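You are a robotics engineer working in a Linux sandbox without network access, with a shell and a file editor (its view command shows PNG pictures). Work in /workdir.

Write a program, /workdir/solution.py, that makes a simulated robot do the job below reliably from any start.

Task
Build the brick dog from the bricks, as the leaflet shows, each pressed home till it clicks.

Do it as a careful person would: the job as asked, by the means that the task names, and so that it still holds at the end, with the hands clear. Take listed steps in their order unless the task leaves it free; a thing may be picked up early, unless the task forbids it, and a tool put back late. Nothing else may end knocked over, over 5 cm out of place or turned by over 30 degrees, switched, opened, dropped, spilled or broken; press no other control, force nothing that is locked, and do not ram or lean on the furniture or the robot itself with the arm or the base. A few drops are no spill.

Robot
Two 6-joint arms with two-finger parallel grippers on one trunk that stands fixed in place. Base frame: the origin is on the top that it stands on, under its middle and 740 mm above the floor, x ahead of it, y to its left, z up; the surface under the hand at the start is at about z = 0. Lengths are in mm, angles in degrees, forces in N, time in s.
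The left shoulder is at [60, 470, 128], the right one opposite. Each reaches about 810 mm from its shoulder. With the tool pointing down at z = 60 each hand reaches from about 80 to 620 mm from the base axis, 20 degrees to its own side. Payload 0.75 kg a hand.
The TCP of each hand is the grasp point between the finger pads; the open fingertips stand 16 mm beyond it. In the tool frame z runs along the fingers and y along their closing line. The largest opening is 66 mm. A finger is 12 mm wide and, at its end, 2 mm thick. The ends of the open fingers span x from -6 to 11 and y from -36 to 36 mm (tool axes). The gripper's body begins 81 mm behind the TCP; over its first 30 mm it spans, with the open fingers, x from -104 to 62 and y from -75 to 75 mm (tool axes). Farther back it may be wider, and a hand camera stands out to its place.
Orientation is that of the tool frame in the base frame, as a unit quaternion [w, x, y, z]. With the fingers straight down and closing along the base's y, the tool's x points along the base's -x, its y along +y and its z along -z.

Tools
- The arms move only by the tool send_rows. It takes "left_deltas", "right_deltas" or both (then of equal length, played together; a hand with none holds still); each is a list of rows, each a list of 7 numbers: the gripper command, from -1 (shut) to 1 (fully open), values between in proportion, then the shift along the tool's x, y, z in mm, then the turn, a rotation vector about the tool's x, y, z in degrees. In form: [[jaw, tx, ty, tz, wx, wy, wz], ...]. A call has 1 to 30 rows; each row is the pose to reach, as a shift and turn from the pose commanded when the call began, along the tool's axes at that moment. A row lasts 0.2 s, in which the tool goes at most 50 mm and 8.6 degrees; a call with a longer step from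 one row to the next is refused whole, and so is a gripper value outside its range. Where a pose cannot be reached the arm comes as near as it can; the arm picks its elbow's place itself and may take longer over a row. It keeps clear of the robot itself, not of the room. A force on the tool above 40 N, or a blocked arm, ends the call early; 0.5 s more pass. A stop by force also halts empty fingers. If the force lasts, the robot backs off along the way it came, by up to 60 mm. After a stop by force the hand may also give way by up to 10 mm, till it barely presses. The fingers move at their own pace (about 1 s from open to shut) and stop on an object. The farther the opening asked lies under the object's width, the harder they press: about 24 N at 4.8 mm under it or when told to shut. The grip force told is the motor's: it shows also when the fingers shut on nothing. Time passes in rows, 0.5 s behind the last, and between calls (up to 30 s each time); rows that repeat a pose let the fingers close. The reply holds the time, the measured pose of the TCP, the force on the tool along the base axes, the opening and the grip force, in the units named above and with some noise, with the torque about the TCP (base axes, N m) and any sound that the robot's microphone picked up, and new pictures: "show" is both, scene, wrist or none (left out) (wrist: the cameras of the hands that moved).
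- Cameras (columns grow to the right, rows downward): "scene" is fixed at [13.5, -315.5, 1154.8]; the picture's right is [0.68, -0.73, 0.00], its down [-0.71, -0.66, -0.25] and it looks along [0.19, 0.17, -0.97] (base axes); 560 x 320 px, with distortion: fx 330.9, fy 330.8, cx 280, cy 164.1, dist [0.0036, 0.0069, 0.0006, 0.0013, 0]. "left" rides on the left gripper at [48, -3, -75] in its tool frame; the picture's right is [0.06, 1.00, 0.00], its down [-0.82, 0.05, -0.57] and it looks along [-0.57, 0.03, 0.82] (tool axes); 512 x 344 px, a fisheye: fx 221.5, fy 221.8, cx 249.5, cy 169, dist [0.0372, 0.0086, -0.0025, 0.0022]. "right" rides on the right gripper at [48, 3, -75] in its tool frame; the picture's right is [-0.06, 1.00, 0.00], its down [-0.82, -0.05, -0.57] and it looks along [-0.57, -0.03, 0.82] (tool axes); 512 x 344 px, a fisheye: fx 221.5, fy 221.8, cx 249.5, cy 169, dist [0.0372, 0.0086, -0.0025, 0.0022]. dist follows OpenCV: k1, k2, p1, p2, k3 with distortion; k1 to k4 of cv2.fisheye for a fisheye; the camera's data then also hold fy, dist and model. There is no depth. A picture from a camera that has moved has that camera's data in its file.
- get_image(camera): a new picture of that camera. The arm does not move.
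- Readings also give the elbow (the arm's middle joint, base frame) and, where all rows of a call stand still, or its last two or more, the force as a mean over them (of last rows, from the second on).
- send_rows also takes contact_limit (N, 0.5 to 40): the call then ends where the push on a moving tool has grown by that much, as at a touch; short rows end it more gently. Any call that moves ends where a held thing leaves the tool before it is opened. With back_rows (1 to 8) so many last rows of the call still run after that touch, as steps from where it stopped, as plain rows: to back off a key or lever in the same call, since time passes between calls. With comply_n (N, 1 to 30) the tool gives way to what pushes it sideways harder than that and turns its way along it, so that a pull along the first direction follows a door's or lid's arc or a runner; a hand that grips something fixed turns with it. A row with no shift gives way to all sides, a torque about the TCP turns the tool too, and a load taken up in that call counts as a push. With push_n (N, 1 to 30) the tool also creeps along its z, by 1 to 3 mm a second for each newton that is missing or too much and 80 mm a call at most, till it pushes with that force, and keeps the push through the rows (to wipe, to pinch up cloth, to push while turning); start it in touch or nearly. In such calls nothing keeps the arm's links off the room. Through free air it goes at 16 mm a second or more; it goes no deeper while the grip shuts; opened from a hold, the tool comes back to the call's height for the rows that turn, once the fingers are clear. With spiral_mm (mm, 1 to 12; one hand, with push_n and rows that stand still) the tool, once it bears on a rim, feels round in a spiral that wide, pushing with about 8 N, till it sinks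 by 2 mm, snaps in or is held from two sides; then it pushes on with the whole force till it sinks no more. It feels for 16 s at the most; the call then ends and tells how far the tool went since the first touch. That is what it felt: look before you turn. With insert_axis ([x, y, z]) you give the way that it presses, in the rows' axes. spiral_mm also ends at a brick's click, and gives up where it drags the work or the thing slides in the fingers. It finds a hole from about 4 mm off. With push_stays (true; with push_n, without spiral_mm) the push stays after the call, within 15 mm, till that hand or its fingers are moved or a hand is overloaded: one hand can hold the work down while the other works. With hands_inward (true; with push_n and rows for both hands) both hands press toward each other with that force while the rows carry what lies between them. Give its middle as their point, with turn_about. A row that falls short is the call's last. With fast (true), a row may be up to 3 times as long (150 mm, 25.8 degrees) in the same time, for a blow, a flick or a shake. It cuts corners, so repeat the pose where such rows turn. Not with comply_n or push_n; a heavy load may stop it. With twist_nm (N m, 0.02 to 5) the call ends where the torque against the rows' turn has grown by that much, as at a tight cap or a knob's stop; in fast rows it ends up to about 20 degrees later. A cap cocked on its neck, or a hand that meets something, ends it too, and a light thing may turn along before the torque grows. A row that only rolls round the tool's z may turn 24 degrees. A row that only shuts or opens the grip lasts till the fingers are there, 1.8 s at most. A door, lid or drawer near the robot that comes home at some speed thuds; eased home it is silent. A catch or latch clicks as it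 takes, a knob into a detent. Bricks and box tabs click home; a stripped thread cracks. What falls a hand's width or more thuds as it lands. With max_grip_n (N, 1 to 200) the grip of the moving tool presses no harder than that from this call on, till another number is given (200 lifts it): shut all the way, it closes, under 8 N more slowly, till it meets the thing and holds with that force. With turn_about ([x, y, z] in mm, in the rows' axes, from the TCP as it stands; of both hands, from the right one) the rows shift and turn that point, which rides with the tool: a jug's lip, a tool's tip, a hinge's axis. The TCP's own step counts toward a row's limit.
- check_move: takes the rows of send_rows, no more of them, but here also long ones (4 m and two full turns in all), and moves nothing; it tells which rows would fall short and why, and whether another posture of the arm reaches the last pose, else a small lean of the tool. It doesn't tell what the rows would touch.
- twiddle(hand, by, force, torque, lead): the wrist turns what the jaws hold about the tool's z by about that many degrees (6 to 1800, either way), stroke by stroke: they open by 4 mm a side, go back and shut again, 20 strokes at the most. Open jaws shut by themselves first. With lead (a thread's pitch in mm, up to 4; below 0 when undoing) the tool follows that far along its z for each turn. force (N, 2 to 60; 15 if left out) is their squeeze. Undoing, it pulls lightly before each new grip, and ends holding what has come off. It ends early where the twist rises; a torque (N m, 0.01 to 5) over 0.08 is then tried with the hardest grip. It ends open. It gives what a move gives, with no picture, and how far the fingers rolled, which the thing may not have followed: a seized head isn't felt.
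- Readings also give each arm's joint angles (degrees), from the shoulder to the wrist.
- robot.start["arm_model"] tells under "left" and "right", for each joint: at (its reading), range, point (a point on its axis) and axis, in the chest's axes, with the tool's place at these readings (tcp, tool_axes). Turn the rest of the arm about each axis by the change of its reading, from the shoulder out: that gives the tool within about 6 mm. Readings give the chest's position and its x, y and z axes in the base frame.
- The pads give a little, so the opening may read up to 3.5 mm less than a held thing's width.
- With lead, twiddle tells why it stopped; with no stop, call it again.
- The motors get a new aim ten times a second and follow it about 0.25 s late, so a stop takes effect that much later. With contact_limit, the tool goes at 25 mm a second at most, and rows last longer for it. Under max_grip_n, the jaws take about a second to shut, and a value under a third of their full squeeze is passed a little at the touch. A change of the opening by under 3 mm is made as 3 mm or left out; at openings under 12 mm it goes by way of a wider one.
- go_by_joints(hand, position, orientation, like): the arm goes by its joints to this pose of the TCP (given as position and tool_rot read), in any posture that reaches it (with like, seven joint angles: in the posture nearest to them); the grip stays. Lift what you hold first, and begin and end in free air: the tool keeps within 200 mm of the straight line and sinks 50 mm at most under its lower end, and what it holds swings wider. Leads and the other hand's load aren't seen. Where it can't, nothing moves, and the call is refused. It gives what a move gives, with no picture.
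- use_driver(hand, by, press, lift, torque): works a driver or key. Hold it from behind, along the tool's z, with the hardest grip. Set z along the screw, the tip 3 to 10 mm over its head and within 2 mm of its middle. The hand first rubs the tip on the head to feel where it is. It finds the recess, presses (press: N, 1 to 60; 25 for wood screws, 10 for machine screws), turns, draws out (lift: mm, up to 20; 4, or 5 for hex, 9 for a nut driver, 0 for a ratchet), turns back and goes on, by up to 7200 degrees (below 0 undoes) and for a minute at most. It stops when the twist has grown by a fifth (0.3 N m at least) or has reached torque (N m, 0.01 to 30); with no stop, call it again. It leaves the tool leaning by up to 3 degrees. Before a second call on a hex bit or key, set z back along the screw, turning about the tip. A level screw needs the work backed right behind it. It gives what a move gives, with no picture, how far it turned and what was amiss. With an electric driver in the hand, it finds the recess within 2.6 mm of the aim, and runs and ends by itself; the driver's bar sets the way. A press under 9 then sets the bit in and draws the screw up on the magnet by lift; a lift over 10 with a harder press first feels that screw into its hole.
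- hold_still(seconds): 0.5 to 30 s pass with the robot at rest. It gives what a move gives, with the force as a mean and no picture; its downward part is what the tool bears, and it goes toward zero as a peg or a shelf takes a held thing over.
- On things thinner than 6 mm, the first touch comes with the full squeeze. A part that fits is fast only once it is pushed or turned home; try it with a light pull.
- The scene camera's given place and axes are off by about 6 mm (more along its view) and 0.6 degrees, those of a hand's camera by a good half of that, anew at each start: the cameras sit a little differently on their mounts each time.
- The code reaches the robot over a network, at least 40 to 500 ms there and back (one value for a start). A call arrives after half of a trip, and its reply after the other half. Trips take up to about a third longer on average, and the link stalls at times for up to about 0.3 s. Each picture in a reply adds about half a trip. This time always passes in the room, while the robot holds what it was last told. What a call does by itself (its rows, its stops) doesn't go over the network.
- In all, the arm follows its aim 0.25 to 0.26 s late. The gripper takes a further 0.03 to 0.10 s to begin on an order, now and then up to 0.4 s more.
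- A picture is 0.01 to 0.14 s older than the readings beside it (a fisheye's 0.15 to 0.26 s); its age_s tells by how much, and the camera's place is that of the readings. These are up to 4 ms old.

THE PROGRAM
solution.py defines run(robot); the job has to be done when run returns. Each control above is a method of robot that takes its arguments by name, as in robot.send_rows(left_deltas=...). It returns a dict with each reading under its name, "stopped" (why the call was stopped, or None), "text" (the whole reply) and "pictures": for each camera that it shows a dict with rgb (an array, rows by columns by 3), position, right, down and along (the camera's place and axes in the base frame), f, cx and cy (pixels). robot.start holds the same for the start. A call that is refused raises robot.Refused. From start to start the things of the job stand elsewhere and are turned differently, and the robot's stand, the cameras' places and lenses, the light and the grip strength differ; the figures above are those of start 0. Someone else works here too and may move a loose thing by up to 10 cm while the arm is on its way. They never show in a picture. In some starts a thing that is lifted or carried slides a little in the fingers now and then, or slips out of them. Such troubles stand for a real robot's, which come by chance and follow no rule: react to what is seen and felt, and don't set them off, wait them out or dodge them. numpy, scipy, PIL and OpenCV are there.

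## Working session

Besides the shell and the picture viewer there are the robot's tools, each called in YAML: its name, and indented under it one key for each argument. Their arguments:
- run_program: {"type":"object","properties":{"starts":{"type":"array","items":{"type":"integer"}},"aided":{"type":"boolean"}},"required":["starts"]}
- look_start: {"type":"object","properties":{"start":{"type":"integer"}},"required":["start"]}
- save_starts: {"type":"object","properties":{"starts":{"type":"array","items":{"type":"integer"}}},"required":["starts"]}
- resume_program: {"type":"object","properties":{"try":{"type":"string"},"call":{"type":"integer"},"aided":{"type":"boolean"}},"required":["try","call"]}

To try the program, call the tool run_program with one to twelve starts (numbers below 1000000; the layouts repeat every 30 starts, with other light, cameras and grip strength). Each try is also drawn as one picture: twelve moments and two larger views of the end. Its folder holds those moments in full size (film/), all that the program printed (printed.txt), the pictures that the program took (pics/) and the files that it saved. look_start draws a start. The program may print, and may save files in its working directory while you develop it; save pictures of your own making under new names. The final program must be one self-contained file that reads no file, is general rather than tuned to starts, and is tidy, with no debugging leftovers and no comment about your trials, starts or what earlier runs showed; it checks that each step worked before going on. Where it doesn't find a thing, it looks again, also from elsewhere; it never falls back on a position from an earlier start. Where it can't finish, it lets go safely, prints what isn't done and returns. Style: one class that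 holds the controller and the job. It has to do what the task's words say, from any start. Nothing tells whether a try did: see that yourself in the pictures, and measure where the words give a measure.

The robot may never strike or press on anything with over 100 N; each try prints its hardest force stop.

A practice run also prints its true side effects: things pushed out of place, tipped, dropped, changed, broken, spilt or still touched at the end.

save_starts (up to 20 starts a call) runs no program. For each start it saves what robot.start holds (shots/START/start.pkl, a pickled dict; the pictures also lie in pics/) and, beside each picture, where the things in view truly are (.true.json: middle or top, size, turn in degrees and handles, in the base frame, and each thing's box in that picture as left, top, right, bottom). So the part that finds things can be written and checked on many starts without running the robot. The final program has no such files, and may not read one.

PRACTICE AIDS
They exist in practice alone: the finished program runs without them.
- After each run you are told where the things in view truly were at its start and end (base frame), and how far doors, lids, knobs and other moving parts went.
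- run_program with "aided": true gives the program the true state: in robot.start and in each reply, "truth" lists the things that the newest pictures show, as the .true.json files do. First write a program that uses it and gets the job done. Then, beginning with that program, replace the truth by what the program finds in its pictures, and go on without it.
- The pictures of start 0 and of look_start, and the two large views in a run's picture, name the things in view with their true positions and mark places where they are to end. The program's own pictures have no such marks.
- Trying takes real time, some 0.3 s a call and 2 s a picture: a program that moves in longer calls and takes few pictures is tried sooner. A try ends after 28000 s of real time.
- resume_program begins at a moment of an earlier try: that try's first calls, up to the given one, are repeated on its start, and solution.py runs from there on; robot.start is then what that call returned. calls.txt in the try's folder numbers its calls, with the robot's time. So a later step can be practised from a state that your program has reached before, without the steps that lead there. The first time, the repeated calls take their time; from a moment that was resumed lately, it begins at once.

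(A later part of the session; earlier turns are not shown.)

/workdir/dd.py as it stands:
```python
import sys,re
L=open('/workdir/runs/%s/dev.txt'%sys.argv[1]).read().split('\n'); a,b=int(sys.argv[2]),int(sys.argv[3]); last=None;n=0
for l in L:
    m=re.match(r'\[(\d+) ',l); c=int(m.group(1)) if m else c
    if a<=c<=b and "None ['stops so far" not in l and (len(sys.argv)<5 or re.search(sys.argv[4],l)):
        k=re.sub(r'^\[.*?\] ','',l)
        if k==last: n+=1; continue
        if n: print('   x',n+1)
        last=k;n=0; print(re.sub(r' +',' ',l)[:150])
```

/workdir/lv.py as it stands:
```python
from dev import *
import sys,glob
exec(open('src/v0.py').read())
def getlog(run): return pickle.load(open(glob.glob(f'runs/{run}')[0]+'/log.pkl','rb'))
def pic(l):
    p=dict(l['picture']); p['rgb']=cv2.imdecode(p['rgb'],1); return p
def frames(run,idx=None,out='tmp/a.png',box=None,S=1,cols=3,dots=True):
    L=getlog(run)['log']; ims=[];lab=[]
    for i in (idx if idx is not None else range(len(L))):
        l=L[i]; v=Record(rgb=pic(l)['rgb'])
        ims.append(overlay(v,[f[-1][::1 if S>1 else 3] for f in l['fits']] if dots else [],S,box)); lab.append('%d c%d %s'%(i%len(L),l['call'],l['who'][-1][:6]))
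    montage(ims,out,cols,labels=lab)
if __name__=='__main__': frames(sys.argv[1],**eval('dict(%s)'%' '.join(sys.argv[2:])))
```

run_program:
  starts: [122,124,125,114,126,127,128,129,130,131,132,133]

```text
start 122: the program ran to its end; ended at 1469 s after 694 calls; force stops 0; side effects: none; picture: runs/051_start122/film.png
truly, at the start (base frame, mm): green base plate middle [243.0, 126.0, 5.0], turned 97.0 degrees; white two-by-four brick middle [305.0, -319.0, 12.0], turned -86.0 degrees; white two-by-four brick middle [156.0, -15.0, 12.0], turned 177.0 degrees; red round brick middle [63.0, -276.0, 12.0], turned -39.0 degrees; orange two-by-two brick middle [272.0, -192.0, 12.0], turned -58.0 degrees; orange two-by-two brick middle [139.0, -218.0, 12.0], turned 119.0 degrees; white two-by-eight brick middle [438.0, 118.0, 12.0], turned -151.0 degrees; orange two-by-two brick middle [355.0, -403.0, 12.0], turned -140.0 degrees; black two-by-three brick middle [208.0, 370.0, 12.0], turned -42.0 degrees; orange two-by-three brick middle [343.0, -203.0, 12.0], turned -144.0 degrees; orange two-by-two sloped brick middle [335.0, 286.0, 12.0], turned -35.0 degrees; blue two-by-three building plate middle [547.0, -436.0, 5.0], turned -83.0 degrees; white one-by-two brick middle [356.0, 217.0, 12.0], turned -42.0 degrees; white two-by-four brick middle [374.0, -49.0, 12.0], turned -31.0 degrees; orange two-by-four brick middle [456.0, 23.0, 12.0], turned -11.0 degrees; black round plate middle [210.0, -345.0, 5.0], turned -60.0 degrees
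truly, at the end (base frame, mm): green base plate middle [224.0, 117.0, 5.0], turned 94.0 degrees; white two-by-four brick middle [226.0, 85.0, 101.0], turned -87.0 degrees; white two-by-four brick middle [220.0, 181.0, 18.0], turned -176.0 degrees; red round brick middle [229.0, 37.0, 18.0], turned -86.0 degrees; orange two-by-two brick middle [226.0, 85.0, 37.0], turned 4.0 degrees; orange two-by-two brick middle [226.0, 101.0, 140.0], turned -176.0 degrees; white two-by-eight brick middle [223.0, 133.0, 57.0], turned 94.0 degrees; orange two-by-two brick middle [220.0, 181.0, 76.0], turned -87.0 degrees; black two-by-three brick middle [223.0, 141.0, 76.0], turned -86.0 degrees; orange two-by-two sloped brick middle [220.0, 181.0, 95.0], turned -87.0 degrees; white one-by-two brick middle [220.0, 189.0, 114.0], turned -176.0 degrees; white two-by-four brick middle [226.0, 85.0, 18.0], turned 4.0 degrees; orange two-by-four brick middle [226.0, 101.0, 121.0], turned -176.0 degrees; black round plate middle [227.0, 69.0, 114.0], turned -177.0 degrees; black two-by-two sloped brick middle [258.0, 103.0, 140.0], turned 4.0 degrees; black two-by-two sloped brick middle [194.0, 99.0, 140.0], turned -177.0 degrees
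The dog is built, and every piece has clicked home.
parts 18 joints 18 clicks 19 unheard [] t 1468.6 cpu 118

start 124: the program ran to its end; ended at 1660 s after 1020 calls; force stops 0; side effects: none; picture: runs/051_start124/film.png
truly, at the start (base frame, mm): green base plate middle [186.0, -194.0, 5.0], turned 41.0 degrees; white two-by-four brick middle [441.0, -153.0, 12.0], turned 99.0 degrees; white two-by-four brick middle [356.0, -229.0, 12.0], turned 88.0 degrees; red round brick middle [214.0, -452.0, 12.0], turned 74.0 degrees; orange two-by-two brick middle [116.0, -357.0, 12.0], turned -138.0 degrees; orange two-by-two brick middle [421.0, -227.0, 12.0], turned 16.0 degrees; white two-by-eight brick middle [177.0, 196.0, 12.0], turned -64.0 degrees; orange two-by-two brick middle [217.0, -328.0, 12.0], turned -72.0 degrees; black two-by-three brick middle [372.0, -119.0, 12.0], turned -110.0 degrees; orange two-by-three brick middle [425.0, 113.0, 12.0], turned -48.0 degrees; orange two-by-two sloped brick middle [273.0, 260.0, 12.0], turned 170.0 degrees; blue two-by-three building plate middle [316.0, -375.0, 5.0], turned -116.0 degrees; white one-by-two brick middle [252.0, 61.0, 12.0], turned -158.0 degrees; white two-by-four brick middle [461.0, -404.0, 12.0], turned 157.0 degrees; orange two-by-four brick middle [276.0, 345.0, 12.0], turned -174.0 degrees; black round plate middle [393.0, -511.0, 5.0], turned -130.0 degrees
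truly, at the end (base frame, mm): green base plate middle [180.0, -212.0, 5.0], turned 42.0 degrees; white two-by-four brick middle [204.0, -190.0, 101.0], turned 42.0 degrees; white two-by-four brick middle [204.0, -190.0, 18.0], turned 132.0 degrees; red round brick middle [239.0, -158.0, 18.0], turned 132.0 degrees; orange two-by-two brick middle [133.0, -255.0, 76.0], turned -138.0 degrees; orange two-by-two brick middle [133.0, -255.0, 37.0], turned 42.0 degrees; white two-by-eight brick middle [168.0, -222.0, 57.0], turned -138.0 degrees; orange two-by-two brick middle [204.0, -190.0, 37.0], turned -48.0 degrees; black two-by-three brick middle [162.0, -228.0, 76.0], turned -138.0 degrees; orange two-by-three brick middle [198.0, -195.0, 76.0], turned -138.0 degrees; orange two-by-two sloped brick middle [133.0, -255.0, 95.0], turned 42.0 degrees; blue two-by-three building plate middle [198.0, -195.0, 89.0], turned -138.0 degrees; white one-by-two brick middle [127.0, -260.0, 114.0], turned 132.0 degrees; white two-by-four brick middle [133.0, -255.0, 18.0], turned -48.0 degrees; orange two-by-four brick middle [192.0, -201.0, 121.0], turned 132.0 degrees; black round plate middle [216.0, -179.0, 114.0], turned -48.0 degrees
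The dog is built, and every piece has clicked home.
parts 18 joints 18 clicks 18 unheard [] t 1660.3 cpu 122

start 125: the program ran to its end; ended at 1419 s after 627 calls; force stops 0; side effects: none; picture: runs/051_start125/film.png
truly, at the start (base frame, mm): green base plate middle [271.0, -93.0, 5.0], turned 22.0 degrees; white two-by-four brick middle [283.0, -384.0, 12.0], turned -158.0 degrees; white two-by-four brick middle [355.0, -214.0, 12.0], turned 16.0 degrees; red round brick middle [437.0, -54.0, 12.0], turned -157.0 degrees; orange two-by-two brick middle [354.0, -317.0, 12.0], turned 9.0 degrees; orange two-by-two brick middle [83.0, -329.0, 12.0], turned -72.0 degrees; white two-by-eight brick middle [286.0, 74.0, 12.0], turned 51.0 degrees; orange two-by-two brick middle [180.0, -316.0, 12.0], turned 100.0 degrees; black two-by-three brick middle [308.0, 191.0, 12.0], turned -36.0 degrees; orange two-by-three brick middle [461.0, 75.0, 12.0], turned 58.0 degrees; orange two-by-two sloped brick middle [195.0, 257.0, 12.0], turned 83.0 degrees; blue two-by-three building plate middle [455.0, -414.0, 5.0], turned 111.0 degrees; white one-by-two brick middle [535.0, 247.0, 12.0], turned -38.0 degrees; white two-by-four brick middle [469.0, -274.0, 12.0], turned -75.0 degrees; orange two-by-four brick middle [110.0, 159.0, 12.0], turned -66.0 degrees; black round plate middle [274.0, -553.0, 5.0], turned 126.0 degrees
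truly, at the end (base frame, mm): green base plate middle [258.0, -94.0, 5.0], turned 23.0 degrees; white two-by-four brick middle [199.0, -119.0, 18.0], turned -67.0 degrees; white two-by-four brick middle [287.0, -82.0, 18.0], turned 113.0 degrees; red round brick middle [332.0, -63.0, 18.0], turned 113.0 degrees; orange two-by-two brick middle [199.0, -119.0, 37.0], turned 23.0 degrees; orange two-by-two brick middle [199.0, -119.0, 76.0], turned -157.0 degrees; white two-by-eight brick middle [243.0, -100.0, 57.0], turned 23.0 degrees; orange two-by-two brick middle [287.0, -82.0, 37.0], turned 113.0 degrees; black two-by-three brick middle [236.0, -104.0, 76.0], turned -157.0 degrees; orange two-by-three brick middle [280.0, -85.0, 76.0], turned 23.0 degrees; orange two-by-two sloped brick middle [199.0, -119.0, 95.0], turned 23.0 degrees; blue two-by-three building plate middle [280.0, -85.0, 89.0], turned -157.0 degrees; white one-by-two brick middle [191.0, -122.0, 114.0], turned 113.0 degrees; white two-by-four brick middle [287.0, -82.0, 101.0], turned -157.0 degrees; orange two-by-four brick middle [273.0, -88.0, 121.0], turned -67.0 degrees; black round plate middle [302.0, -76.0, 114.0], turned 113.0 degrees
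The dog is built, and every piece has clicked home.
parts 18 joints 18 clicks 19 unheard [] t 1419.0 cpu 96

start 114: the program ran to its end; ended at 1320 s after 622 calls; force stops 0; side effects: none; picture: runs/051_start114/film.png
truly, at the start (base frame, mm): green base plate middle [221.0, -82.0, 5.0], turned -172.0 degrees; white two-by-four brick middle [370.0, 111.0, 12.0], turned -111.0 degrees; white two-by-four brick middle [155.0, -316.0, 12.0], turned 39.0 degrees; red round brick middle [201.0, 30.0, 12.0], turned -88.0 degrees; orange two-by-two brick middle [313.0, -282.0, 12.0], turned -62.0 degrees; orange two-by-two brick middle [339.0, -218.0, 12.0], turned -179.0 degrees; white two-by-eight brick middle [109.0, 78.0, 12.0], turned 106.0 degrees; orange two-by-two brick middle [440.0, -341.0, 12.0], turned -95.0 degrees; black two-by-three brick middle [336.0, 20.0, 12.0], turned -23.0 degrees; orange two-by-three brick middle [415.0, -36.0, 12.0], turned 95.0 degrees; orange two-by-two sloped brick middle [240.0, 243.0, 12.0], turned -59.0 degrees; blue two-by-three building plate middle [142.0, -222.0, 5.0], turned 37.0 degrees; white one-by-two brick middle [405.0, 183.0, 12.0], turned 129.0 degrees; white two-by-four brick middle [398.0, -128.0, 12.0], turned -154.0 degrees; orange two-by-four brick middle [267.0, 36.0, 12.0], turned -77.0 degrees; black round plate middle [388.0, -244.0, 5.0], turned 88.0 degrees
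truly, at the end (base frame, mm): green base plate middle [221.0, -92.0, 5.0], turned -171.0 degrees; white two-by-four brick middle [252.0, -87.0, 101.0], turned -171.0 degrees; white two-by-four brick middle [158.0, -102.0, 18.0], turned 99.0 degrees; red round brick middle [300.0, -80.0, 18.0], turned -171.0 degrees; orange two-by-two brick middle [158.0, -102.0, 76.0], turned -81.0 degrees; orange two-by-two brick middle [253.0, -87.0, 37.0], turned -81.0 degrees; white two-by-eight brick middle [205.0, -95.0, 57.0], turned 9.0 degrees; orange two-by-two brick middle [158.0, -102.0, 37.0], turned 9.0 degrees; black two-by-three brick middle [197.0, -96.0, 76.0], turned 9.0 degrees; orange two-by-three brick middle [245.0, -89.0, 76.0], turned 9.0 degrees; orange two-by-two sloped brick middle [158.0, -102.0, 95.0], turned 9.0 degrees; blue two-by-three building plate middle [245.0, -89.0, 89.0], turned 9.0 degrees; white one-by-two brick middle [150.0, -103.0, 114.0], turned 99.0 degrees; white two-by-four brick middle [253.0, -87.0, 18.0], turned -81.0 degrees; orange two-by-four brick middle [237.0, -90.0, 121.0], turned -81.0 degrees; black round plate middle [268.0, -85.0, 114.0], turned 9.0 degrees
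The dog is built, and every piece has clicked home.
parts 18 joints 18 clicks 18 unheard [] t 1320.5 cpu 111

start 126: the program ran to its end; ended at 1313 s after 589 calls; force stops 0; side effects: none; picture: runs/051_start126/film.png
truly, at the start (base frame, mm): green base plate middle [311.0, -112.0, 5.0], turned -88.0 degrees; white two-by-four brick middle [471.0, -307.0, 12.0], turned -94.0 degrees; white two-by-four brick middle [507.0, -454.0, 12.0], turned -38.0 degrees; red round brick middle [244.0, -517.0, 12.0], turned 116.0 degrees; orange two-by-two brick middle [352.0, -245.0, 12.0], turned -110.0 degrees; orange two-by-two brick middle [405.0, -504.0, 12.0], turned -49.0 degrees; white two-by-eight brick middle [405.0, 107.0, 12.0], turned -111.0 degrees; orange two-by-two brick middle [463.0, -63.0, 12.0], turned 41.0 degrees; black two-by-three brick middle [178.0, 12.0, 12.0], turned 96.0 degrees; orange two-by-three brick middle [319.0, 41.0, 12.0], turned -109.0 degrees; orange two-by-two sloped brick middle [303.0, 345.0, 12.0], turned -16.0 degrees; blue two-by-three building plate middle [281.0, -265.0, 5.0], turned 120.0 degrees; white one-by-two brick middle [392.0, -30.0, 12.0], turned 56.0 degrees; white two-by-four brick middle [282.0, -366.0, 12.0], turned 112.0 degrees; orange two-by-four brick middle [568.0, 195.0, 12.0], turned 79.0 degrees; black round plate middle [157.0, -190.0, 5.0], turned -128.0 degrees
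truly, at the end (base frame, mm): green base plate middle [312.0, -113.0, 5.0], turned -88.0 degrees; white two-by-four brick middle [311.0, -81.0, 18.0], turned -178.0 degrees; white two-by-four brick middle [315.0, -177.0, 18.0], turned 2.0 degrees; red round brick middle [309.0, -33.0, 18.0], turned -88.0 degrees; orange two-by-two brick middle [315.0, -177.0, 37.0], turned -88.0 degrees; orange two-by-two brick middle [311.0, -81.0, 37.0], turned 3.0 degrees; white two-by-eight brick middle [313.0, -129.0, 57.0], turned -88.0 degrees; orange two-by-two brick middle [315.0, -177.0, 76.0], turned 92.0 degrees; black two-by-three brick middle [313.0, -137.0, 76.0], turned 93.0 degrees; orange two-by-three brick middle [311.0, -89.0, 76.0], turned -88.0 degrees; orange two-by-two sloped brick middle [315.0, -177.0, 95.0], turned 92.0 degrees; blue two-by-three building plate middle [311.0, -89.0, 89.0], turned -88.0 degrees; white one-by-two brick middle [316.0, -185.0, 114.0], turned 3.0 degrees; white two-by-four brick middle [311.0, -81.0, 101.0], turned 93.0 degrees; orange two-by-four brick middle [312.0, -97.0, 121.0], turned -177.0 degrees; black round plate middle [310.0, -65.0, 114.0], turned -88.0 degrees
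The dog is built, and every piece has clicked home.
parts 18 joints 18 clicks 18 unheard [] t 1312.5 cpu 106

start 127: the program ran to its end; ended at 1417 s after 630 calls; force stops 1, the hardest at 40 N; side effects: none; picture: runs/051_start127/film.png
truly, at the start (base frame, mm): green base plate middle [271.0, -68.0, 5.0], turned 26.0 degrees; white two-by-four brick middle [310.0, -280.0, 12.0], turned 168.0 degrees; white two-by-four brick middle [347.0, -350.0, 12.0], turned -22.0 degrees; red round brick middle [296.0, -194.0, 12.0], turned -145.0 degrees; orange two-by-two brick middle [143.0, -199.0, 12.0], turned -124.0 degrees; orange two-by-two brick middle [195.0, -459.0, 12.0], turned 161.0 degrees; white two-by-eight brick middle [542.0, 154.0, 12.0], turned -32.0 degrees; orange two-by-two brick middle [431.0, -193.0, 12.0], turned -94.0 degrees; black two-by-three brick middle [463.0, -135.0, 12.0], turned 168.0 degrees; orange two-by-three brick middle [453.0, -1.0, 12.0], turned -66.0 degrees; orange two-by-two sloped brick middle [299.0, 191.0, 12.0], turned 90.0 degrees; blue two-by-three building plate middle [207.0, -559.0, 5.0], turned -39.0 degrees; white one-by-two brick middle [183.0, 174.0, 12.0], turned 97.0 degrees; white two-by-four brick middle [354.0, -471.0, 12.0], turned -146.0 degrees; orange two-by-four brick middle [402.0, 77.0, 12.0], turned 131.0 degrees; black round plate middle [280.0, -522.0, 5.0], turned -73.0 degrees
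truly, at the end (base frame, mm): green base plate middle [269.0, -73.0, 5.0], turned 30.0 degrees; white two-by-four brick middle [297.0, -57.0, 101.0], turned -150.0 degrees; white two-by-four brick middle [297.0, -57.0, 18.0], turned 120.0 degrees; red round brick middle [339.0, -34.0, 18.0], turned -150.0 degrees; orange two-by-two brick middle [213.0, -105.0, 37.0], turned -150.0 degrees; orange two-by-two brick middle [283.0, -65.0, 140.0], turned -60.0 degrees; white two-by-eight brick middle [255.0, -81.0, 57.0], turned 30.0 degrees; orange two-by-two brick middle [213.0, -105.0, 76.0], turned -150.0 degrees; black two-by-three brick middle [248.0, -85.0, 76.0], turned 30.0 degrees; orange two-by-three brick middle [290.0, -61.0, 76.0], turned 30.0 degrees; orange two-by-two sloped brick middle [213.0, -105.0, 95.0], turned 30.0 degrees; blue two-by-three building plate middle [290.0, -61.0, 89.0], turned 30.0 degrees; white one-by-two brick middle [206.0, -109.0, 114.0], turned 120.0 degrees; white two-by-four brick middle [213.0, -105.0, 18.0], turned -60.0 degrees; orange two-by-four brick middle [283.0, -65.0, 121.0], turned 120.0 degrees; black round plate middle [311.0, -49.0, 114.0], turned -60.0 degrees
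The dog is built, and every piece has clicked home.
parts 18 joints 18 clicks 19 unheard [] t 1416.5 cpu 110

start 128: the program ran to its end; ended at 1638 s after 647 calls; force stops 0; side effects: none; picture: runs/051_start128/film.png
truly, at the start (base frame, mm): green base plate middle [74.0, 140.0, 5.0], turned 165.0 degrees; white two-by-four brick middle [118.0, -81.0, 12.0], turned -65.0 degrees; white two-by-four brick middle [237.0, -351.0, 12.0], turned -21.0 degrees; red round brick middle [397.0, -50.0, 12.0], turned 40.0 degrees; orange two-by-two brick middle [230.0, -263.0, 12.0], turned -28.0 degrees; orange two-by-two brick middle [403.0, -205.0, 12.0], turned -96.0 degrees; white two-by-eight brick middle [415.0, 180.0, 12.0], turned 87.0 degrees; orange two-by-two brick middle [13.0, -146.0, 12.0], turned -134.0 degrees; black two-by-three brick middle [309.0, 432.0, 12.0], turned -16.0 degrees; orange two-by-three brick middle [461.0, 333.0, 12.0], turned -57.0 degrees; orange two-by-two sloped brick middle [337.0, 162.0, 12.0], turned -54.0 degrees; blue two-by-three building plate middle [297.0, -155.0, 5.0], turned -77.0 degrees; white one-by-two brick middle [311.0, 224.0, 12.0], turned -129.0 degrees; white two-by-four brick middle [261.0, 61.0, 12.0], turned -69.0 degrees; orange two-by-four brick middle [234.0, 290.0, 12.0], turned 67.0 degrees; black round plate middle [223.0, -488.0, 5.0], turned 179.0 degrees
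truly, at the end (base frame, mm): green base plate middle [75.0, 146.0, 5.0], turned 165.0 degrees; white two-by-four brick middle [106.0, 138.0, 101.0], turned 165.0 degrees; red round brick middle [152.0, 125.0, 18.0], turned 75.0 degrees; orange two-by-two brick middle [90.0, 142.0, 140.0], turned 165.0 degrees; orange two-by-two brick middle [13.0, 162.0, 76.0], turned -105.0 degrees; black two-by-three brick middle [52.0, 152.0, 76.0], turned -15.0 degrees; orange two-by-two sloped brick middle [13.0, 162.0, 95.0], turned -15.0 degrees; white one-by-two brick middle [5.0, 164.0, 114.0], turned -105.0 degrees; white two-by-four brick middle [13.0, 162.0, 18.0], turned -105.0 degrees; black round plate middle [121.0, 134.0, 114.0], turned -105.0 degrees; black two-by-two sloped brick middle [82.0, 111.0, 140.0], turned -105.0 degrees; black two-by-two sloped brick middle [98.0, 173.0, 140.0], turned 76.0 degrees; black dog picture middle [292.0, 530.0, 16.0], turned -90.0 degrees; golden dog picture middle [219.0, 530.0, 16.0], turned -90.0 degrees; black card middle [374.0, 530.0, 17.0], turned -90.0 degrees; card rest middle [344.0, 585.0, 8.0], turned -90.0 degrees
The dog is built, and every piece has clicked home.
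parts 18 joints 18 clicks 18 unheard [] t 1637.3 cpu 117

start 129: the program ran to its end; ended at 1620 s after 809 calls; force stops 0; side effects: none; picture: runs/051_start129/film.png
truly, at the start (base frame, mm): green base plate middle [145.0, -168.0, 5.0], turned -116.0 degrees; white two-by-four brick middle [190.0, -390.0, 12.0], turned -33.0 degrees; white two-by-four brick middle [293.0, -339.0, 12.0], turned 1.0 degrees; red round brick middle [367.0, -254.0, 12.0], turned 73.0 degrees; orange two-by-two brick middle [289.0, -136.0, 12.0], turned 123.0 degrees; orange two-by-two brick middle [481.0, -285.0, 12.0], turned -95.0 degrees; white two-by-eight brick middle [410.0, -44.0, 12.0], turned -71.0 degrees; orange two-by-two brick middle [290.0, -492.0, 12.0], turned 128.0 degrees; black two-by-three brick middle [353.0, 167.0, 12.0], turned -121.0 degrees; orange two-by-three brick middle [278.0, 104.0, 12.0], turned -140.0 degrees; orange two-by-two sloped brick middle [477.0, 174.0, 12.0], turned -149.0 degrees; blue two-by-three building plate middle [395.0, -405.0, 5.0], turned -164.0 degrees; white one-by-two brick middle [377.0, -156.0, 12.0], turned 0.0 degrees; white two-by-four brick middle [213.0, -520.0, 12.0], turned 48.0 degrees; orange two-by-four brick middle [367.0, 72.0, 12.0], turned 176.0 degrees; black round plate middle [272.0, -252.0, 5.0], turned -92.0 degrees
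truly, at the end (base frame, mm): green base plate middle [142.0, -174.0, 5.0], turned -114.0 degrees; white two-by-four brick middle [155.0, -145.0, 101.0], turned 66.0 degrees; white two-by-four brick middle [116.0, -232.0, 18.0], turned 156.0 degrees; red round brick middle [175.0, -101.0, 18.0], turned 156.0 degrees; orange two-by-two brick middle [116.0, -232.0, 37.0], turned 156.0 degrees; orange two-by-two brick middle [148.0, -159.0, 140.0], turned -24.0 degrees; white two-by-eight brick middle [135.0, -188.0, 57.0], turned -114.0 degrees; orange two-by-two brick middle [116.0, -232.0, 76.0], turned 156.0 degrees; black two-by-three brick middle [132.0, -196.0, 76.0], turned -114.0 degrees; orange two-by-three brick middle [152.0, -152.0, 76.0], turned -114.0 degrees; orange two-by-two sloped brick middle [116.0, -232.0, 95.0], turned 66.0 degrees; blue two-by-three building plate middle [152.0, -152.0, 89.0], turned -114.0 degrees; white one-by-two brick middle [113.0, -239.0, 114.0], turned -24.0 degrees; white two-by-four brick middle [155.0, -145.0, 18.0], turned 156.0 degrees; orange two-by-four brick middle [148.0, -159.0, 121.0], turned -24.0 degrees; black round plate middle [162.0, -130.0, 114.0], turned -114.0 degrees
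The dog is built, and every piece has clicked home.
parts 18 joints 18 clicks 20 unheard [] t 1620.5 cpu 113

start 130: the program ran to its end; ended at 1381 s after 603 calls; force stops 0; side effects: none; picture: runs/051_start130/film.png
truly, at the start (base frame, mm): green base plate middle [321.0, -122.0, 5.0], turned -91.0 degrees; white two-by-four brick middle [342.0, -431.0, 12.0], turned 56.0 degrees; white two-by-four brick middle [190.0, -174.0, 12.0], turned 116.0 degrees; red round brick middle [428.0, -290.0, 12.0], turned 10.0 degrees; orange two-by-two brick middle [383.0, -353.0, 12.0], turned -171.0 degrees; orange two-by-two brick middle [442.0, -183.0, 12.0], turned 27.0 degrees; white two-by-eight brick middle [473.0, 145.0, 12.0], turned -80.0 degrees; orange two-by-two brick middle [407.0, -54.0, 12.0], turned -79.0 degrees; black two-by-three brick middle [252.0, 95.0, 12.0], turned 142.0 degrees; orange two-by-three brick middle [354.0, 80.0, 12.0], turned -176.0 degrees; orange two-by-two sloped brick middle [481.0, 273.0, 12.0], turned 120.0 degrees; blue two-by-three building plate middle [352.0, -530.0, 5.0], turned 155.0 degrees; white one-by-two brick middle [385.0, 320.0, 12.0], turned 83.0 degrees; white two-by-four brick middle [188.0, -550.0, 12.0], turned -59.0 degrees; orange two-by-four brick middle [189.0, -78.0, 12.0], turned -69.0 degrees; black round plate middle [466.0, -461.0, 5.0], turned -172.0 degrees
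truly, at the end (base frame, mm): green base plate middle [317.0, -127.0, 5.0], turned -93.0 degrees; white two-by-four brick middle [318.0, -95.0, 101.0], turned 87.0 degrees; white two-by-four brick middle [314.0, -191.0, 18.0], turned -3.0 degrees; red round brick middle [321.0, -47.0, 18.0], turned 87.0 degrees; orange two-by-two brick middle [318.0, -95.0, 37.0], turned 177.0 degrees; orange two-by-two brick middle [314.0, -191.0, 37.0], turned -3.0 degrees; white two-by-eight brick middle [316.0, -143.0, 57.0], turned -93.0 degrees; orange two-by-two brick middle [314.0, -191.0, 76.0], turned -3.0 degrees; black two-by-three brick middle [315.0, -151.0, 76.0], turned -93.0 degrees; orange two-by-three brick middle [318.0, -103.0, 76.0], turned 87.0 degrees; orange two-by-two sloped brick middle [314.0, -191.0, 95.0], turned 87.0 degrees; blue two-by-three building plate middle [318.0, -103.0, 89.0], turned -93.0 degrees; white one-by-two brick middle [314.0, -199.0, 114.0], turned -3.0 degrees; white two-by-four brick middle [318.0, -95.0, 18.0], turned 177.0 degrees; orange two-by-four brick middle [318.0, -111.0, 121.0], turned 177.0 degrees; black round plate middle [319.0, -79.0, 114.0], turned -93.0 degrees
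The dog is built, and every piece has clicked home.
parts 18 joints 18 clicks 19 unheard [] t 1380.5 cpu 121

start 131: the program ran to its end; ended at 1399 s after 653 calls; force stops 0; side effects: none; picture: runs/051_start131/film.png
truly, at the start (base frame, mm): green base plate middle [224.0, -113.0, 5.0], turned -19.0 degrees; white two-by-four brick middle [390.0, -247.0, 12.0], turned 31.0 degrees; white two-by-four brick middle [141.0, -272.0, 12.0], turned 137.0 degrees; red round brick middle [279.0, -504.0, 12.0], turned -38.0 degrees; orange two-by-two brick middle [293.0, -3.0, 12.0], turned -172.0 degrees; orange two-by-two brick middle [355.0, -343.0, 12.0], turned -153.0 degrees; white two-by-eight brick middle [231.0, 185.0, 12.0], turned 52.0 degrees; orange two-by-two brick middle [312.0, -408.0, 12.0], turned -57.0 degrees; black two-by-three brick middle [151.0, 66.0, 12.0], turned 114.0 degrees; orange two-by-three brick middle [445.0, -99.0, 12.0], turned -157.0 degrees; orange two-by-two sloped brick middle [425.0, 285.0, 12.0], turned -91.0 degrees; blue two-by-three building plate middle [610.0, -303.0, 5.0], turned 132.0 degrees; white one-by-two brick middle [234.0, 76.0, 12.0], turned -169.0 degrees; white two-by-four brick middle [345.0, 21.0, 12.0], turned -84.0 degrees; orange two-by-four brick middle [503.0, 239.0, 12.0], turned 0.0 degrees; black round plate middle [263.0, -311.0, 5.0], turned 59.0 degrees
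truly, at the end (base frame, mm): green base plate middle [218.0, -119.0, 5.0], turned -19.0 degrees; white two-by-four brick middle [158.0, -98.0, 18.0], turned 71.0 degrees; white two-by-four brick middle [249.0, -130.0, 18.0], turned 71.0 degrees; red round brick middle [294.0, -145.0, 18.0], turned -19.0 degrees; orange two-by-two brick middle [158.0, -98.0, 76.0], turned -109.0 degrees; orange two-by-two brick middle [158.0, -98.0, 37.0], turned -109.0 degrees; white two-by-eight brick middle [203.0, -114.0, 57.0], turned -19.0 degrees; orange two-by-two brick middle [249.0, -130.0, 37.0], turned -19.0 degrees; black two-by-three brick middle [196.0, -111.0, 76.0], turned -19.0 degrees; orange two-by-three brick middle [241.0, -127.0, 76.0], turned 161.0 degrees; orange two-by-two sloped brick middle [158.0, -98.0, 95.0], turned -19.0 degrees; blue two-by-three building plate middle [241.0, -127.0, 89.0], turned 161.0 degrees; white one-by-two brick middle [150.0, -96.0, 114.0], turned -109.0 degrees; white two-by-four brick middle [249.0, -129.0, 101.0], turned 161.0 degrees; orange two-by-four brick middle [233.0, -124.0, 121.0], turned -109.0 degrees; black round plate middle [264.0, -135.0, 114.0], turned -19.0 degrees
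The dog is built, and every piece has clicked home.
parts 18 joints 18 clicks 18 unheard [] t 1398.6 cpu 106

start 132: the program ran to its end; ended at 1424 s after 871 calls; force stops 1, the hardest at 40 N; side effects: none; picture: runs/051_start132/film.png
truly, at the start (base frame, mm): green base plate middle [153.0, -120.0, 5.0], turned -11.0 degrees; white two-by-four brick middle [318.0, -230.0, 12.0], turned -164.0 degrees; white two-by-four brick middle [103.0, -251.0, 12.0], turned -27.0 degrees; red round brick middle [428.0, -66.0, 12.0], turned 143.0 degrees; orange two-by-two brick middle [403.0, -269.0, 12.0], turned -17.0 degrees; orange two-by-two brick middle [222.0, -282.0, 12.0], turned 94.0 degrees; white two-by-eight brick middle [300.0, 214.0, 12.0], turned -102.0 degrees; orange two-by-two brick middle [352.0, -110.0, 12.0], turned -96.0 degrees; black two-by-three brick middle [387.0, 211.0, 12.0], turned 106.0 degrees; orange two-by-three brick middle [466.0, 223.0, 12.0], turned 44.0 degrees; orange two-by-two sloped brick middle [198.0, 1.0, 12.0], turned -116.0 degrees; blue two-by-three building plate middle [332.0, -424.0, 5.0], turned -26.0 degrees; white one-by-two brick middle [279.0, -18.0, 12.0], turned -114.0 degrees; white two-by-four brick middle [411.0, -474.0, 12.0], turned 102.0 degrees; orange two-by-four brick middle [53.0, 170.0, 12.0], turned 14.0 degrees; black round plate middle [116.0, -313.0, 5.0], turned 1.0 degrees
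truly, at the end (base frame, mm): green base plate middle [156.0, -121.0, 5.0], turned -11.0 degrees; white two-by-four brick middle [93.0, -109.0, 18.0], turned -101.0 degrees; white two-by-four brick middle [187.0, -127.0, 18.0], turned -101.0 degrees; red round brick middle [235.0, -136.0, 18.0], turned -11.0 degrees; orange two-by-two brick middle [187.0, -127.0, 37.0], turned -11.0 degrees; orange two-by-two brick middle [93.0, -109.0, 76.0], turned -101.0 degrees; white two-by-eight brick middle [140.0, -118.0, 57.0], turned 169.0 degrees; orange two-by-two brick middle [93.0, -109.0, 37.0], turned -101.0 degrees; black two-by-three brick middle [132.0, -116.0, 76.0], turned -11.0 degrees; orange two-by-three brick middle [180.0, -125.0, 76.0], turned 169.0 degrees; orange two-by-two sloped brick middle [93.0, -109.0, 95.0], turned -11.0 degrees; blue two-by-three building plate middle [180.0, -125.0, 89.0], turned -11.0 degrees; white one-by-two brick middle [85.0, -107.0, 114.0], turned 79.0 degrees; white two-by-four brick middle [187.0, -126.0, 101.0], turned 169.0 degrees; orange two-by-four brick middle [172.0, -123.0, 121.0], turned 79.0 degrees; black round plate middle [203.0, -129.0, 114.0], turned -101.0 degrees
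The dog is built, and every piece has clicked home.
parts 18 joints 18 clicks 18 unheard [] t 1423.9 cpu 108

start 133: the program ran to its end; ended at 1354 s after 631 calls; force stops 0; side effects: none; picture: runs/051_start133/film.png
truly, at the start (base frame, mm): green base plate middle [392.0, -146.0, 5.0], turned -71.0 degrees; white two-by-four brick middle [162.0, -291.0, 12.0], turned -51.0 degrees; white two-by-four brick middle [173.0, -155.0, 12.0], turned -2.0 degrees; red round brick middle [264.0, -271.0, 12.0], turned 35.0 degrees; orange two-by-two brick middle [391.0, -427.0, 12.0], turned -44.0 degrees; orange two-by-two brick middle [277.0, -395.0, 12.0], turned 90.0 degrees; white two-by-eight brick middle [346.0, 52.0, 12.0], turned -89.0 degrees; orange two-by-two brick middle [167.0, -571.0, 12.0], turned 116.0 degrees; black two-by-three brick middle [246.0, -29.0, 12.0], turned 30.0 degrees; orange two-by-three brick middle [404.0, 14.0, 12.0], turned 114.0 degrees; orange two-by-two sloped brick middle [285.0, 231.0, 12.0], turned -162.0 degrees; blue two-by-three building plate middle [307.0, -475.0, 5.0], turned -174.0 degrees; white one-by-two brick middle [157.0, -2.0, 12.0], turned 75.0 degrees; white two-by-four brick middle [419.0, -329.0, 12.0], turned 145.0 degrees; orange two-by-four brick middle [241.0, 163.0, 12.0], turned 179.0 degrees; black round plate middle [374.0, -518.0, 5.0], turned 36.0 degrees
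truly, at the end (base frame, mm): green base plate middle [391.0, -151.0, 5.0], turned -72.0 degrees; white two-by-four brick middle [381.0, -120.0, 18.0], turned -162.0 degrees; white two-by-four brick middle [381.0, -120.0, 101.0], turned 108.0 degrees; red round brick middle [366.0, -74.0, 18.0], turned 108.0 degrees; orange two-by-two brick middle [381.0, -120.0, 37.0], turned -72.0 degrees; orange two-by-two brick middle [410.0, -212.0, 37.0], turned 108.0 degrees; white two-by-eight brick middle [395.0, -166.0, 57.0], turned -72.0 degrees; orange two-by-two brick middle [386.0, -135.0, 140.0], turned -162.0 degrees; black two-by-three brick middle [398.0, -173.0, 76.0], turned 108.0 degrees; orange two-by-three brick middle [383.0, -128.0, 76.0], turned -72.0 degrees; orange two-by-two sloped brick middle [410.0, -212.0, 95.0], turned 108.0 degrees; blue two-by-three building plate middle [383.0, -128.0, 89.0], turned -72.0 degrees; white one-by-two brick middle [413.0, -219.0, 114.0], turned -162.0 degrees; white two-by-four brick middle [410.0, -212.0, 18.0], turned -162.0 degrees; orange two-by-four brick middle [386.0, -135.0, 121.0], turned 18.0 degrees; black round plate middle [376.0, -105.0, 114.0], turned 107.0 degrees
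The dog is built, and every piece has clicked home.
parts 18 joints 18 clicks 18 unheard [] t 1353.5 cpu 107
```

```bash
cd /workdir && export OMP_NUM_THREADS=1 OPENBLAS_NUM_THREADS=1 && rm -rf src_ok051 && cp -r src src_ok051 && cp final.py tmp/final_051.py && python t55.py 051; for r in runs/051_*; do echo $r clicks $(grep -o "heard:.*" $r/dev.txt | wc -l) pops $(grep -c "pop" <(grep "heard" $r/dev.txt; grep " press " $r/dev.txt)) setb $(grep -c SETBACK $r/dev.txt) top $(grep -c "TOP PRESS" $r/dev.txt) jaw $(grep -c JAW $r/dev.txt); done; grep -h "SETBACK\|JAW" runs/051_*/dev.txt | cut -c1-150
```

```text
051_start114 landings 26 max/step 3 shakes 2.5 aside 0.68 drops 1.7 hover 4.9 calls 615 trims [-0.  -0.6  0.2  0.  -0.3 -0.1] [ 0.1 -0.2 -0.  -0.  -0.2  0.1]
051_start122 landings 33 max/step 9 shakes 2.5 aside 0.79 drops 1.9 hover 4.3 calls 686 trims [ 0.1 -1.2  0.2 -0.1  0.  -0. ] [-0.1 -0.7 -0.2 -0.   0.  -0.1]
051_start124 landings 31 max/step 4 shakes 3.1 aside 0.74 drops 1.4 hover 4.7 calls 1011 trims [ 0.  -0.6 -0.2  0.1  0.1 -0. ]
051_start125 landings 24 max/step 3 shakes 3.7 aside 0.51 drops 1.9 hover 4.9 calls 615 trims [-0.  -0.7  0.4  0.  -0.3  0.1] [-0.2 -0.8  0.1  0.1 -0.2 -0.2]
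051_start126 landings 21 max/step 2 shakes 2.5 aside 0.59 drops 1.5 hover 3.9 calls 580 trims [ 0.2 -1.2  0.2 -0.2 -0.1  0.2]
051_start127 landings 25 max/step 3 shakes 2.6 aside 0.59 drops 1.6 hover 4.0 calls 619 trims [-0.  -0.7  0.3  0.  -0.3 -0.1] [-0.1 -0.9 -0.1  0.  -0.1 -0. ]
051_start128 landings 23 max/step 2 shakes 2.9 aside 0.77 drops 1.5 hover 4.4 calls 638 trims [-0.1  0.  -0.4  0.   0.2  0. ] [-0.1 -0.9  0.   0.1 -0.1 -0. ]
051_start129 landings 28 max/step 4 shakes 3.6 aside 0.62 drops 1.5 hover 4.6 calls 798 trims [ 0.2 -0.5 -0.3 -0.1  0.2  0.3]
051_start130 landings 20 max/step 3 shakes 2.4 aside 0.41 drops 1.7 hover 4.6 calls 595 trims [-0.  -1.  -0.1 -0.  -0.1 -0.1]
051_start131 landings 25 max/step 4 shakes 2.8 aside 0.62 drops 1.3 hover 4.1 calls 645 trims [-0.1 -0.6  0.   0.1 -0.1  0. ] [-0.1 -0.4 -0.1 -0.  -0.1  0. ]
051_start132 landings 22 max/step 3 shakes 2.5 aside 0.43 drops 1.6 hover 4.7 calls 852 trims [-0.  -0.1  0.1  0.  -0.1  0. ] [-0.1 -0.7  0.1 -0.  -0.  -0. ]
051_start133 landings 21 max/step 3 shakes 3.2 aside 0.52 drops 1.6 hover 4.9 calls 623 trims [-0.  -0.5 -0.4  0.   0.2 -0. ]
free 212 moved 0.35 shakes 3.1 aside med 0.53 <0.8 0.71  above med 4.3 >5.3: 0.06 drops 1.5
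away 87 moved 1.84 shakes 2.5 aside med 0.79 <0.8 0.52  above med 4.0 >5.3: 0.07 drops 1.8
per step [15 16 16 17 12 17 15 18 15 15 17 18 22 19 15 13 14 25]
runs/051_start114 clicks 1 pops 0 setb 0 top 2 jaw 0
runs/051_start122 clicks 1 pops 2 setb 2 top 1 jaw 0
runs/051_start124 clicks 0 pops 0 setb 0 top 3 jaw 0
runs/051_start125 clicks 1 pops 2 setb 0 top 1 jaw 0
runs/051_start126 clicks 0 pops 0 setb 0 top 1 jaw 0
runs/051_start127 clicks 3 pops 2 setb 2 top 3 jaw 0
runs/051_start128 clicks 0 pops 0 setb 0 top 0 jaw 0
runs/051_start129 clicks 5 pops 3 setb 1 top 5 jaw 0
runs/051_start130 clicks 2 pops 1 setb 0 top 1 jaw 1
runs/051_start131 clicks 0 pops 0 setb 1 top 0 jaw 0
runs/051_start132 clicks 1 pops 0 setb 0 top 1 jaw 0
runs/051_start133 clicks 0 pops 0 setb 1 top 1 jaw 0
[585 1240] SETBACK the plate is not where it was
[664 1404] SETBACK the black slope does not find its studs
[148 333] SETBACK the orange 2x2 is not under the fingers
[617 1380] SETBACK the plate is not where it was
[124 223] SETBACK a move was stopped
[574 1310]   JAW 48.8 47.6
[210 384] SETBACK the plate is not where it was
[260 536] SETBACK a move was stopped
```

```bash
cd /workdir && grep -H "SETBACK" runs/051_*/dev.txt | cut -c1-150; python dd.py 051_start129 115 130 | cut -c1-330; echo; python dd.py 051_start133 250 265 | cut -c1-330; echo; python dd.py 051_start122 560 700 | cut -c1-220
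```

```text
runs/051_start122/dev.txt:[585 1240] SETBACK the plate is not where it was
runs/051_start122/dev.txt:[664 1404] SETBACK the black slope does not find its studs
runs/051_start127/dev.txt:[148 333] SETBACK the orange 2x2 is not under the fingers
runs/051_start127/dev.txt:[617 1380] SETBACK the plate is not where it was
runs/051_start129/dev.txt:[124 223] SETBACK a move was stopped
runs/051_start131/dev.txt:[210 384] SETBACK the plate is not where it was
runs/051_start133/dev.txt:[260 536] SETBACK a move was stopped
[118 204] plan white 2x4 [ 216.21 -520.91 47.92] right cost 3.8/1.8 (180, 0, 16, 0) 
[124 223] reply ["right hand out of reach, approached as far as the arm can: row 3 (row 3: the arm would meet the robot's body; short by 8.0 mm and 2.
[124 223] SETBACK a move was stopped

[250 514] DONE 7 black 2x3 pushes 0 pops 0 asks 27
[254 514] plan orange 2x2 [ 163.23 -575.15 25.96] right cost 1.7/0.0 (270, 0, 0, 0) 
[260 536] reply ["right hand out of reach, approached as far as the arm can: row 5 (row 5: the arm would meet the robot's body; short by 3.0 mm and 1.
[260 536] SETBACK a move was stopped

[563 1196] grip 0.43 171 [ 0.38 -0.04 -0.04 -0.04 2.38 -0.12]
[564 1199] grip 0.41 171 [ 0.13 0.23 -0.07 0.06 1.17 -0.15]
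[566 1204] grip 0.40 169 [ 0.17 -0.09 -0.15 -0.17 0.52 0.07]
[574 1224] grip 0.41 168 [-0.01 -0.04 0.04 0.15 -0.01 0.08]
[574 1224] lying aside 0.18 above 5.14 [-0.12 -0.09 5.13 0.47 0.09 -0.32] F 2.5 n 5 m 0.41 0.41
[581 1230] reply ['heard: pop, click']
[582 1231] press 3/1.1 6/1.1 8/3.3 11/5.5 8/5.5 14/5.6 18/6.7 pop, click -2/6.0
[585 1240] SETBACK the plate is not where it was
[585 1240] look at [252.5 121.49] 230
[587 1246] TOP PRESS 15 standing [-0.04 -0.61 1.13 1.38 -1.54 -0.25]
[595 1261] press 9/0.8 click -2/0.8
[596 1263] DONE 16 black slope pushes 1 pops 1 asks 20
[596 1263] plan black slope [215.82 276.72 -15.86] left cost 0.5/0.4 (0, 0, -8, 0) 
[612 1305] lying aside 1.49 above 3.79 [ 1.25 0.8 3.81 0.19 -0.15 0.26] F 2.0 n 1 m 0.47 0.43
[618 1316] lying aside 1.58 above 4.81 [1.4 0.61 4.81 0. 0.01 0.65] F 2.7 n 1 m 0.46 0.43
[625 1331] lying aside 2.01 above 3.00 [1.37 1.46 2.99 0.06 0.03 1.06] F 0.5 n 2 m 0.46 0.43
[631 1337] press 3/0.2 4/0.4 8/0.5 13/0.5 15/0.7 -4/0.6
[632 1337] lying aside 2.23 above 2.57 [ 1.35 1.79 2.59 -0.13 -0.14 0.98] F -3.8 n 2 m 0.50 0.43
[637 1346] lying aside 1.73 above 4.28 [ 1.56 0.42 4.3 -0.2 -0.16 1.01] F 0.8 n 1 m 0.46 0.42
[645 1365] lying aside 1.35 above 4.25 [ 1.23 -0.38 4.24 -0.18 0.08 0.34] F -1.8 n 4 m 0.47 0.43
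[651 1378] lying aside 1.52 above 4.14 [ 1.3 0.7 4.13 -0.1 0.07 0.74] F -0.6 n 2 m 0.47 0.43
[657 1390] lying aside 1.65 above 3.79 [ 1.47 -0.43 3.8 -0.02 -0.09 0.63] F -0.7 n 1 m 0.47 0.42
[663 1402] lying aside 2.28 above 5.12 [ 1.47 -1.65 5.14 -0.2 -0.13 0.34] F 4.5 n 1 m 0.50 0.41
[664 1404] SETBACK the black slope does not find its studs
[665 1406] put down black slope 
[670 1418] at [346.98 102.71 57.45]
[670 1418] plan black slope [350.54 100.02 -29.89] left cost 0.0/0.0 (0, 0, 0, 0) 
[686 1455] lying aside 0.89 above 3.90 [ 0.87 -0.17 3.88 -0.25 0.17 0.03] F 4.2 n 1 m 0.50 0.45
[691 1460] press 2/1.9 7/2.1 8/2.8 8/4.9 -4/5.1 click
[693 1464] DONE 17 black slope pushes 0 pops 0 asks 20
```

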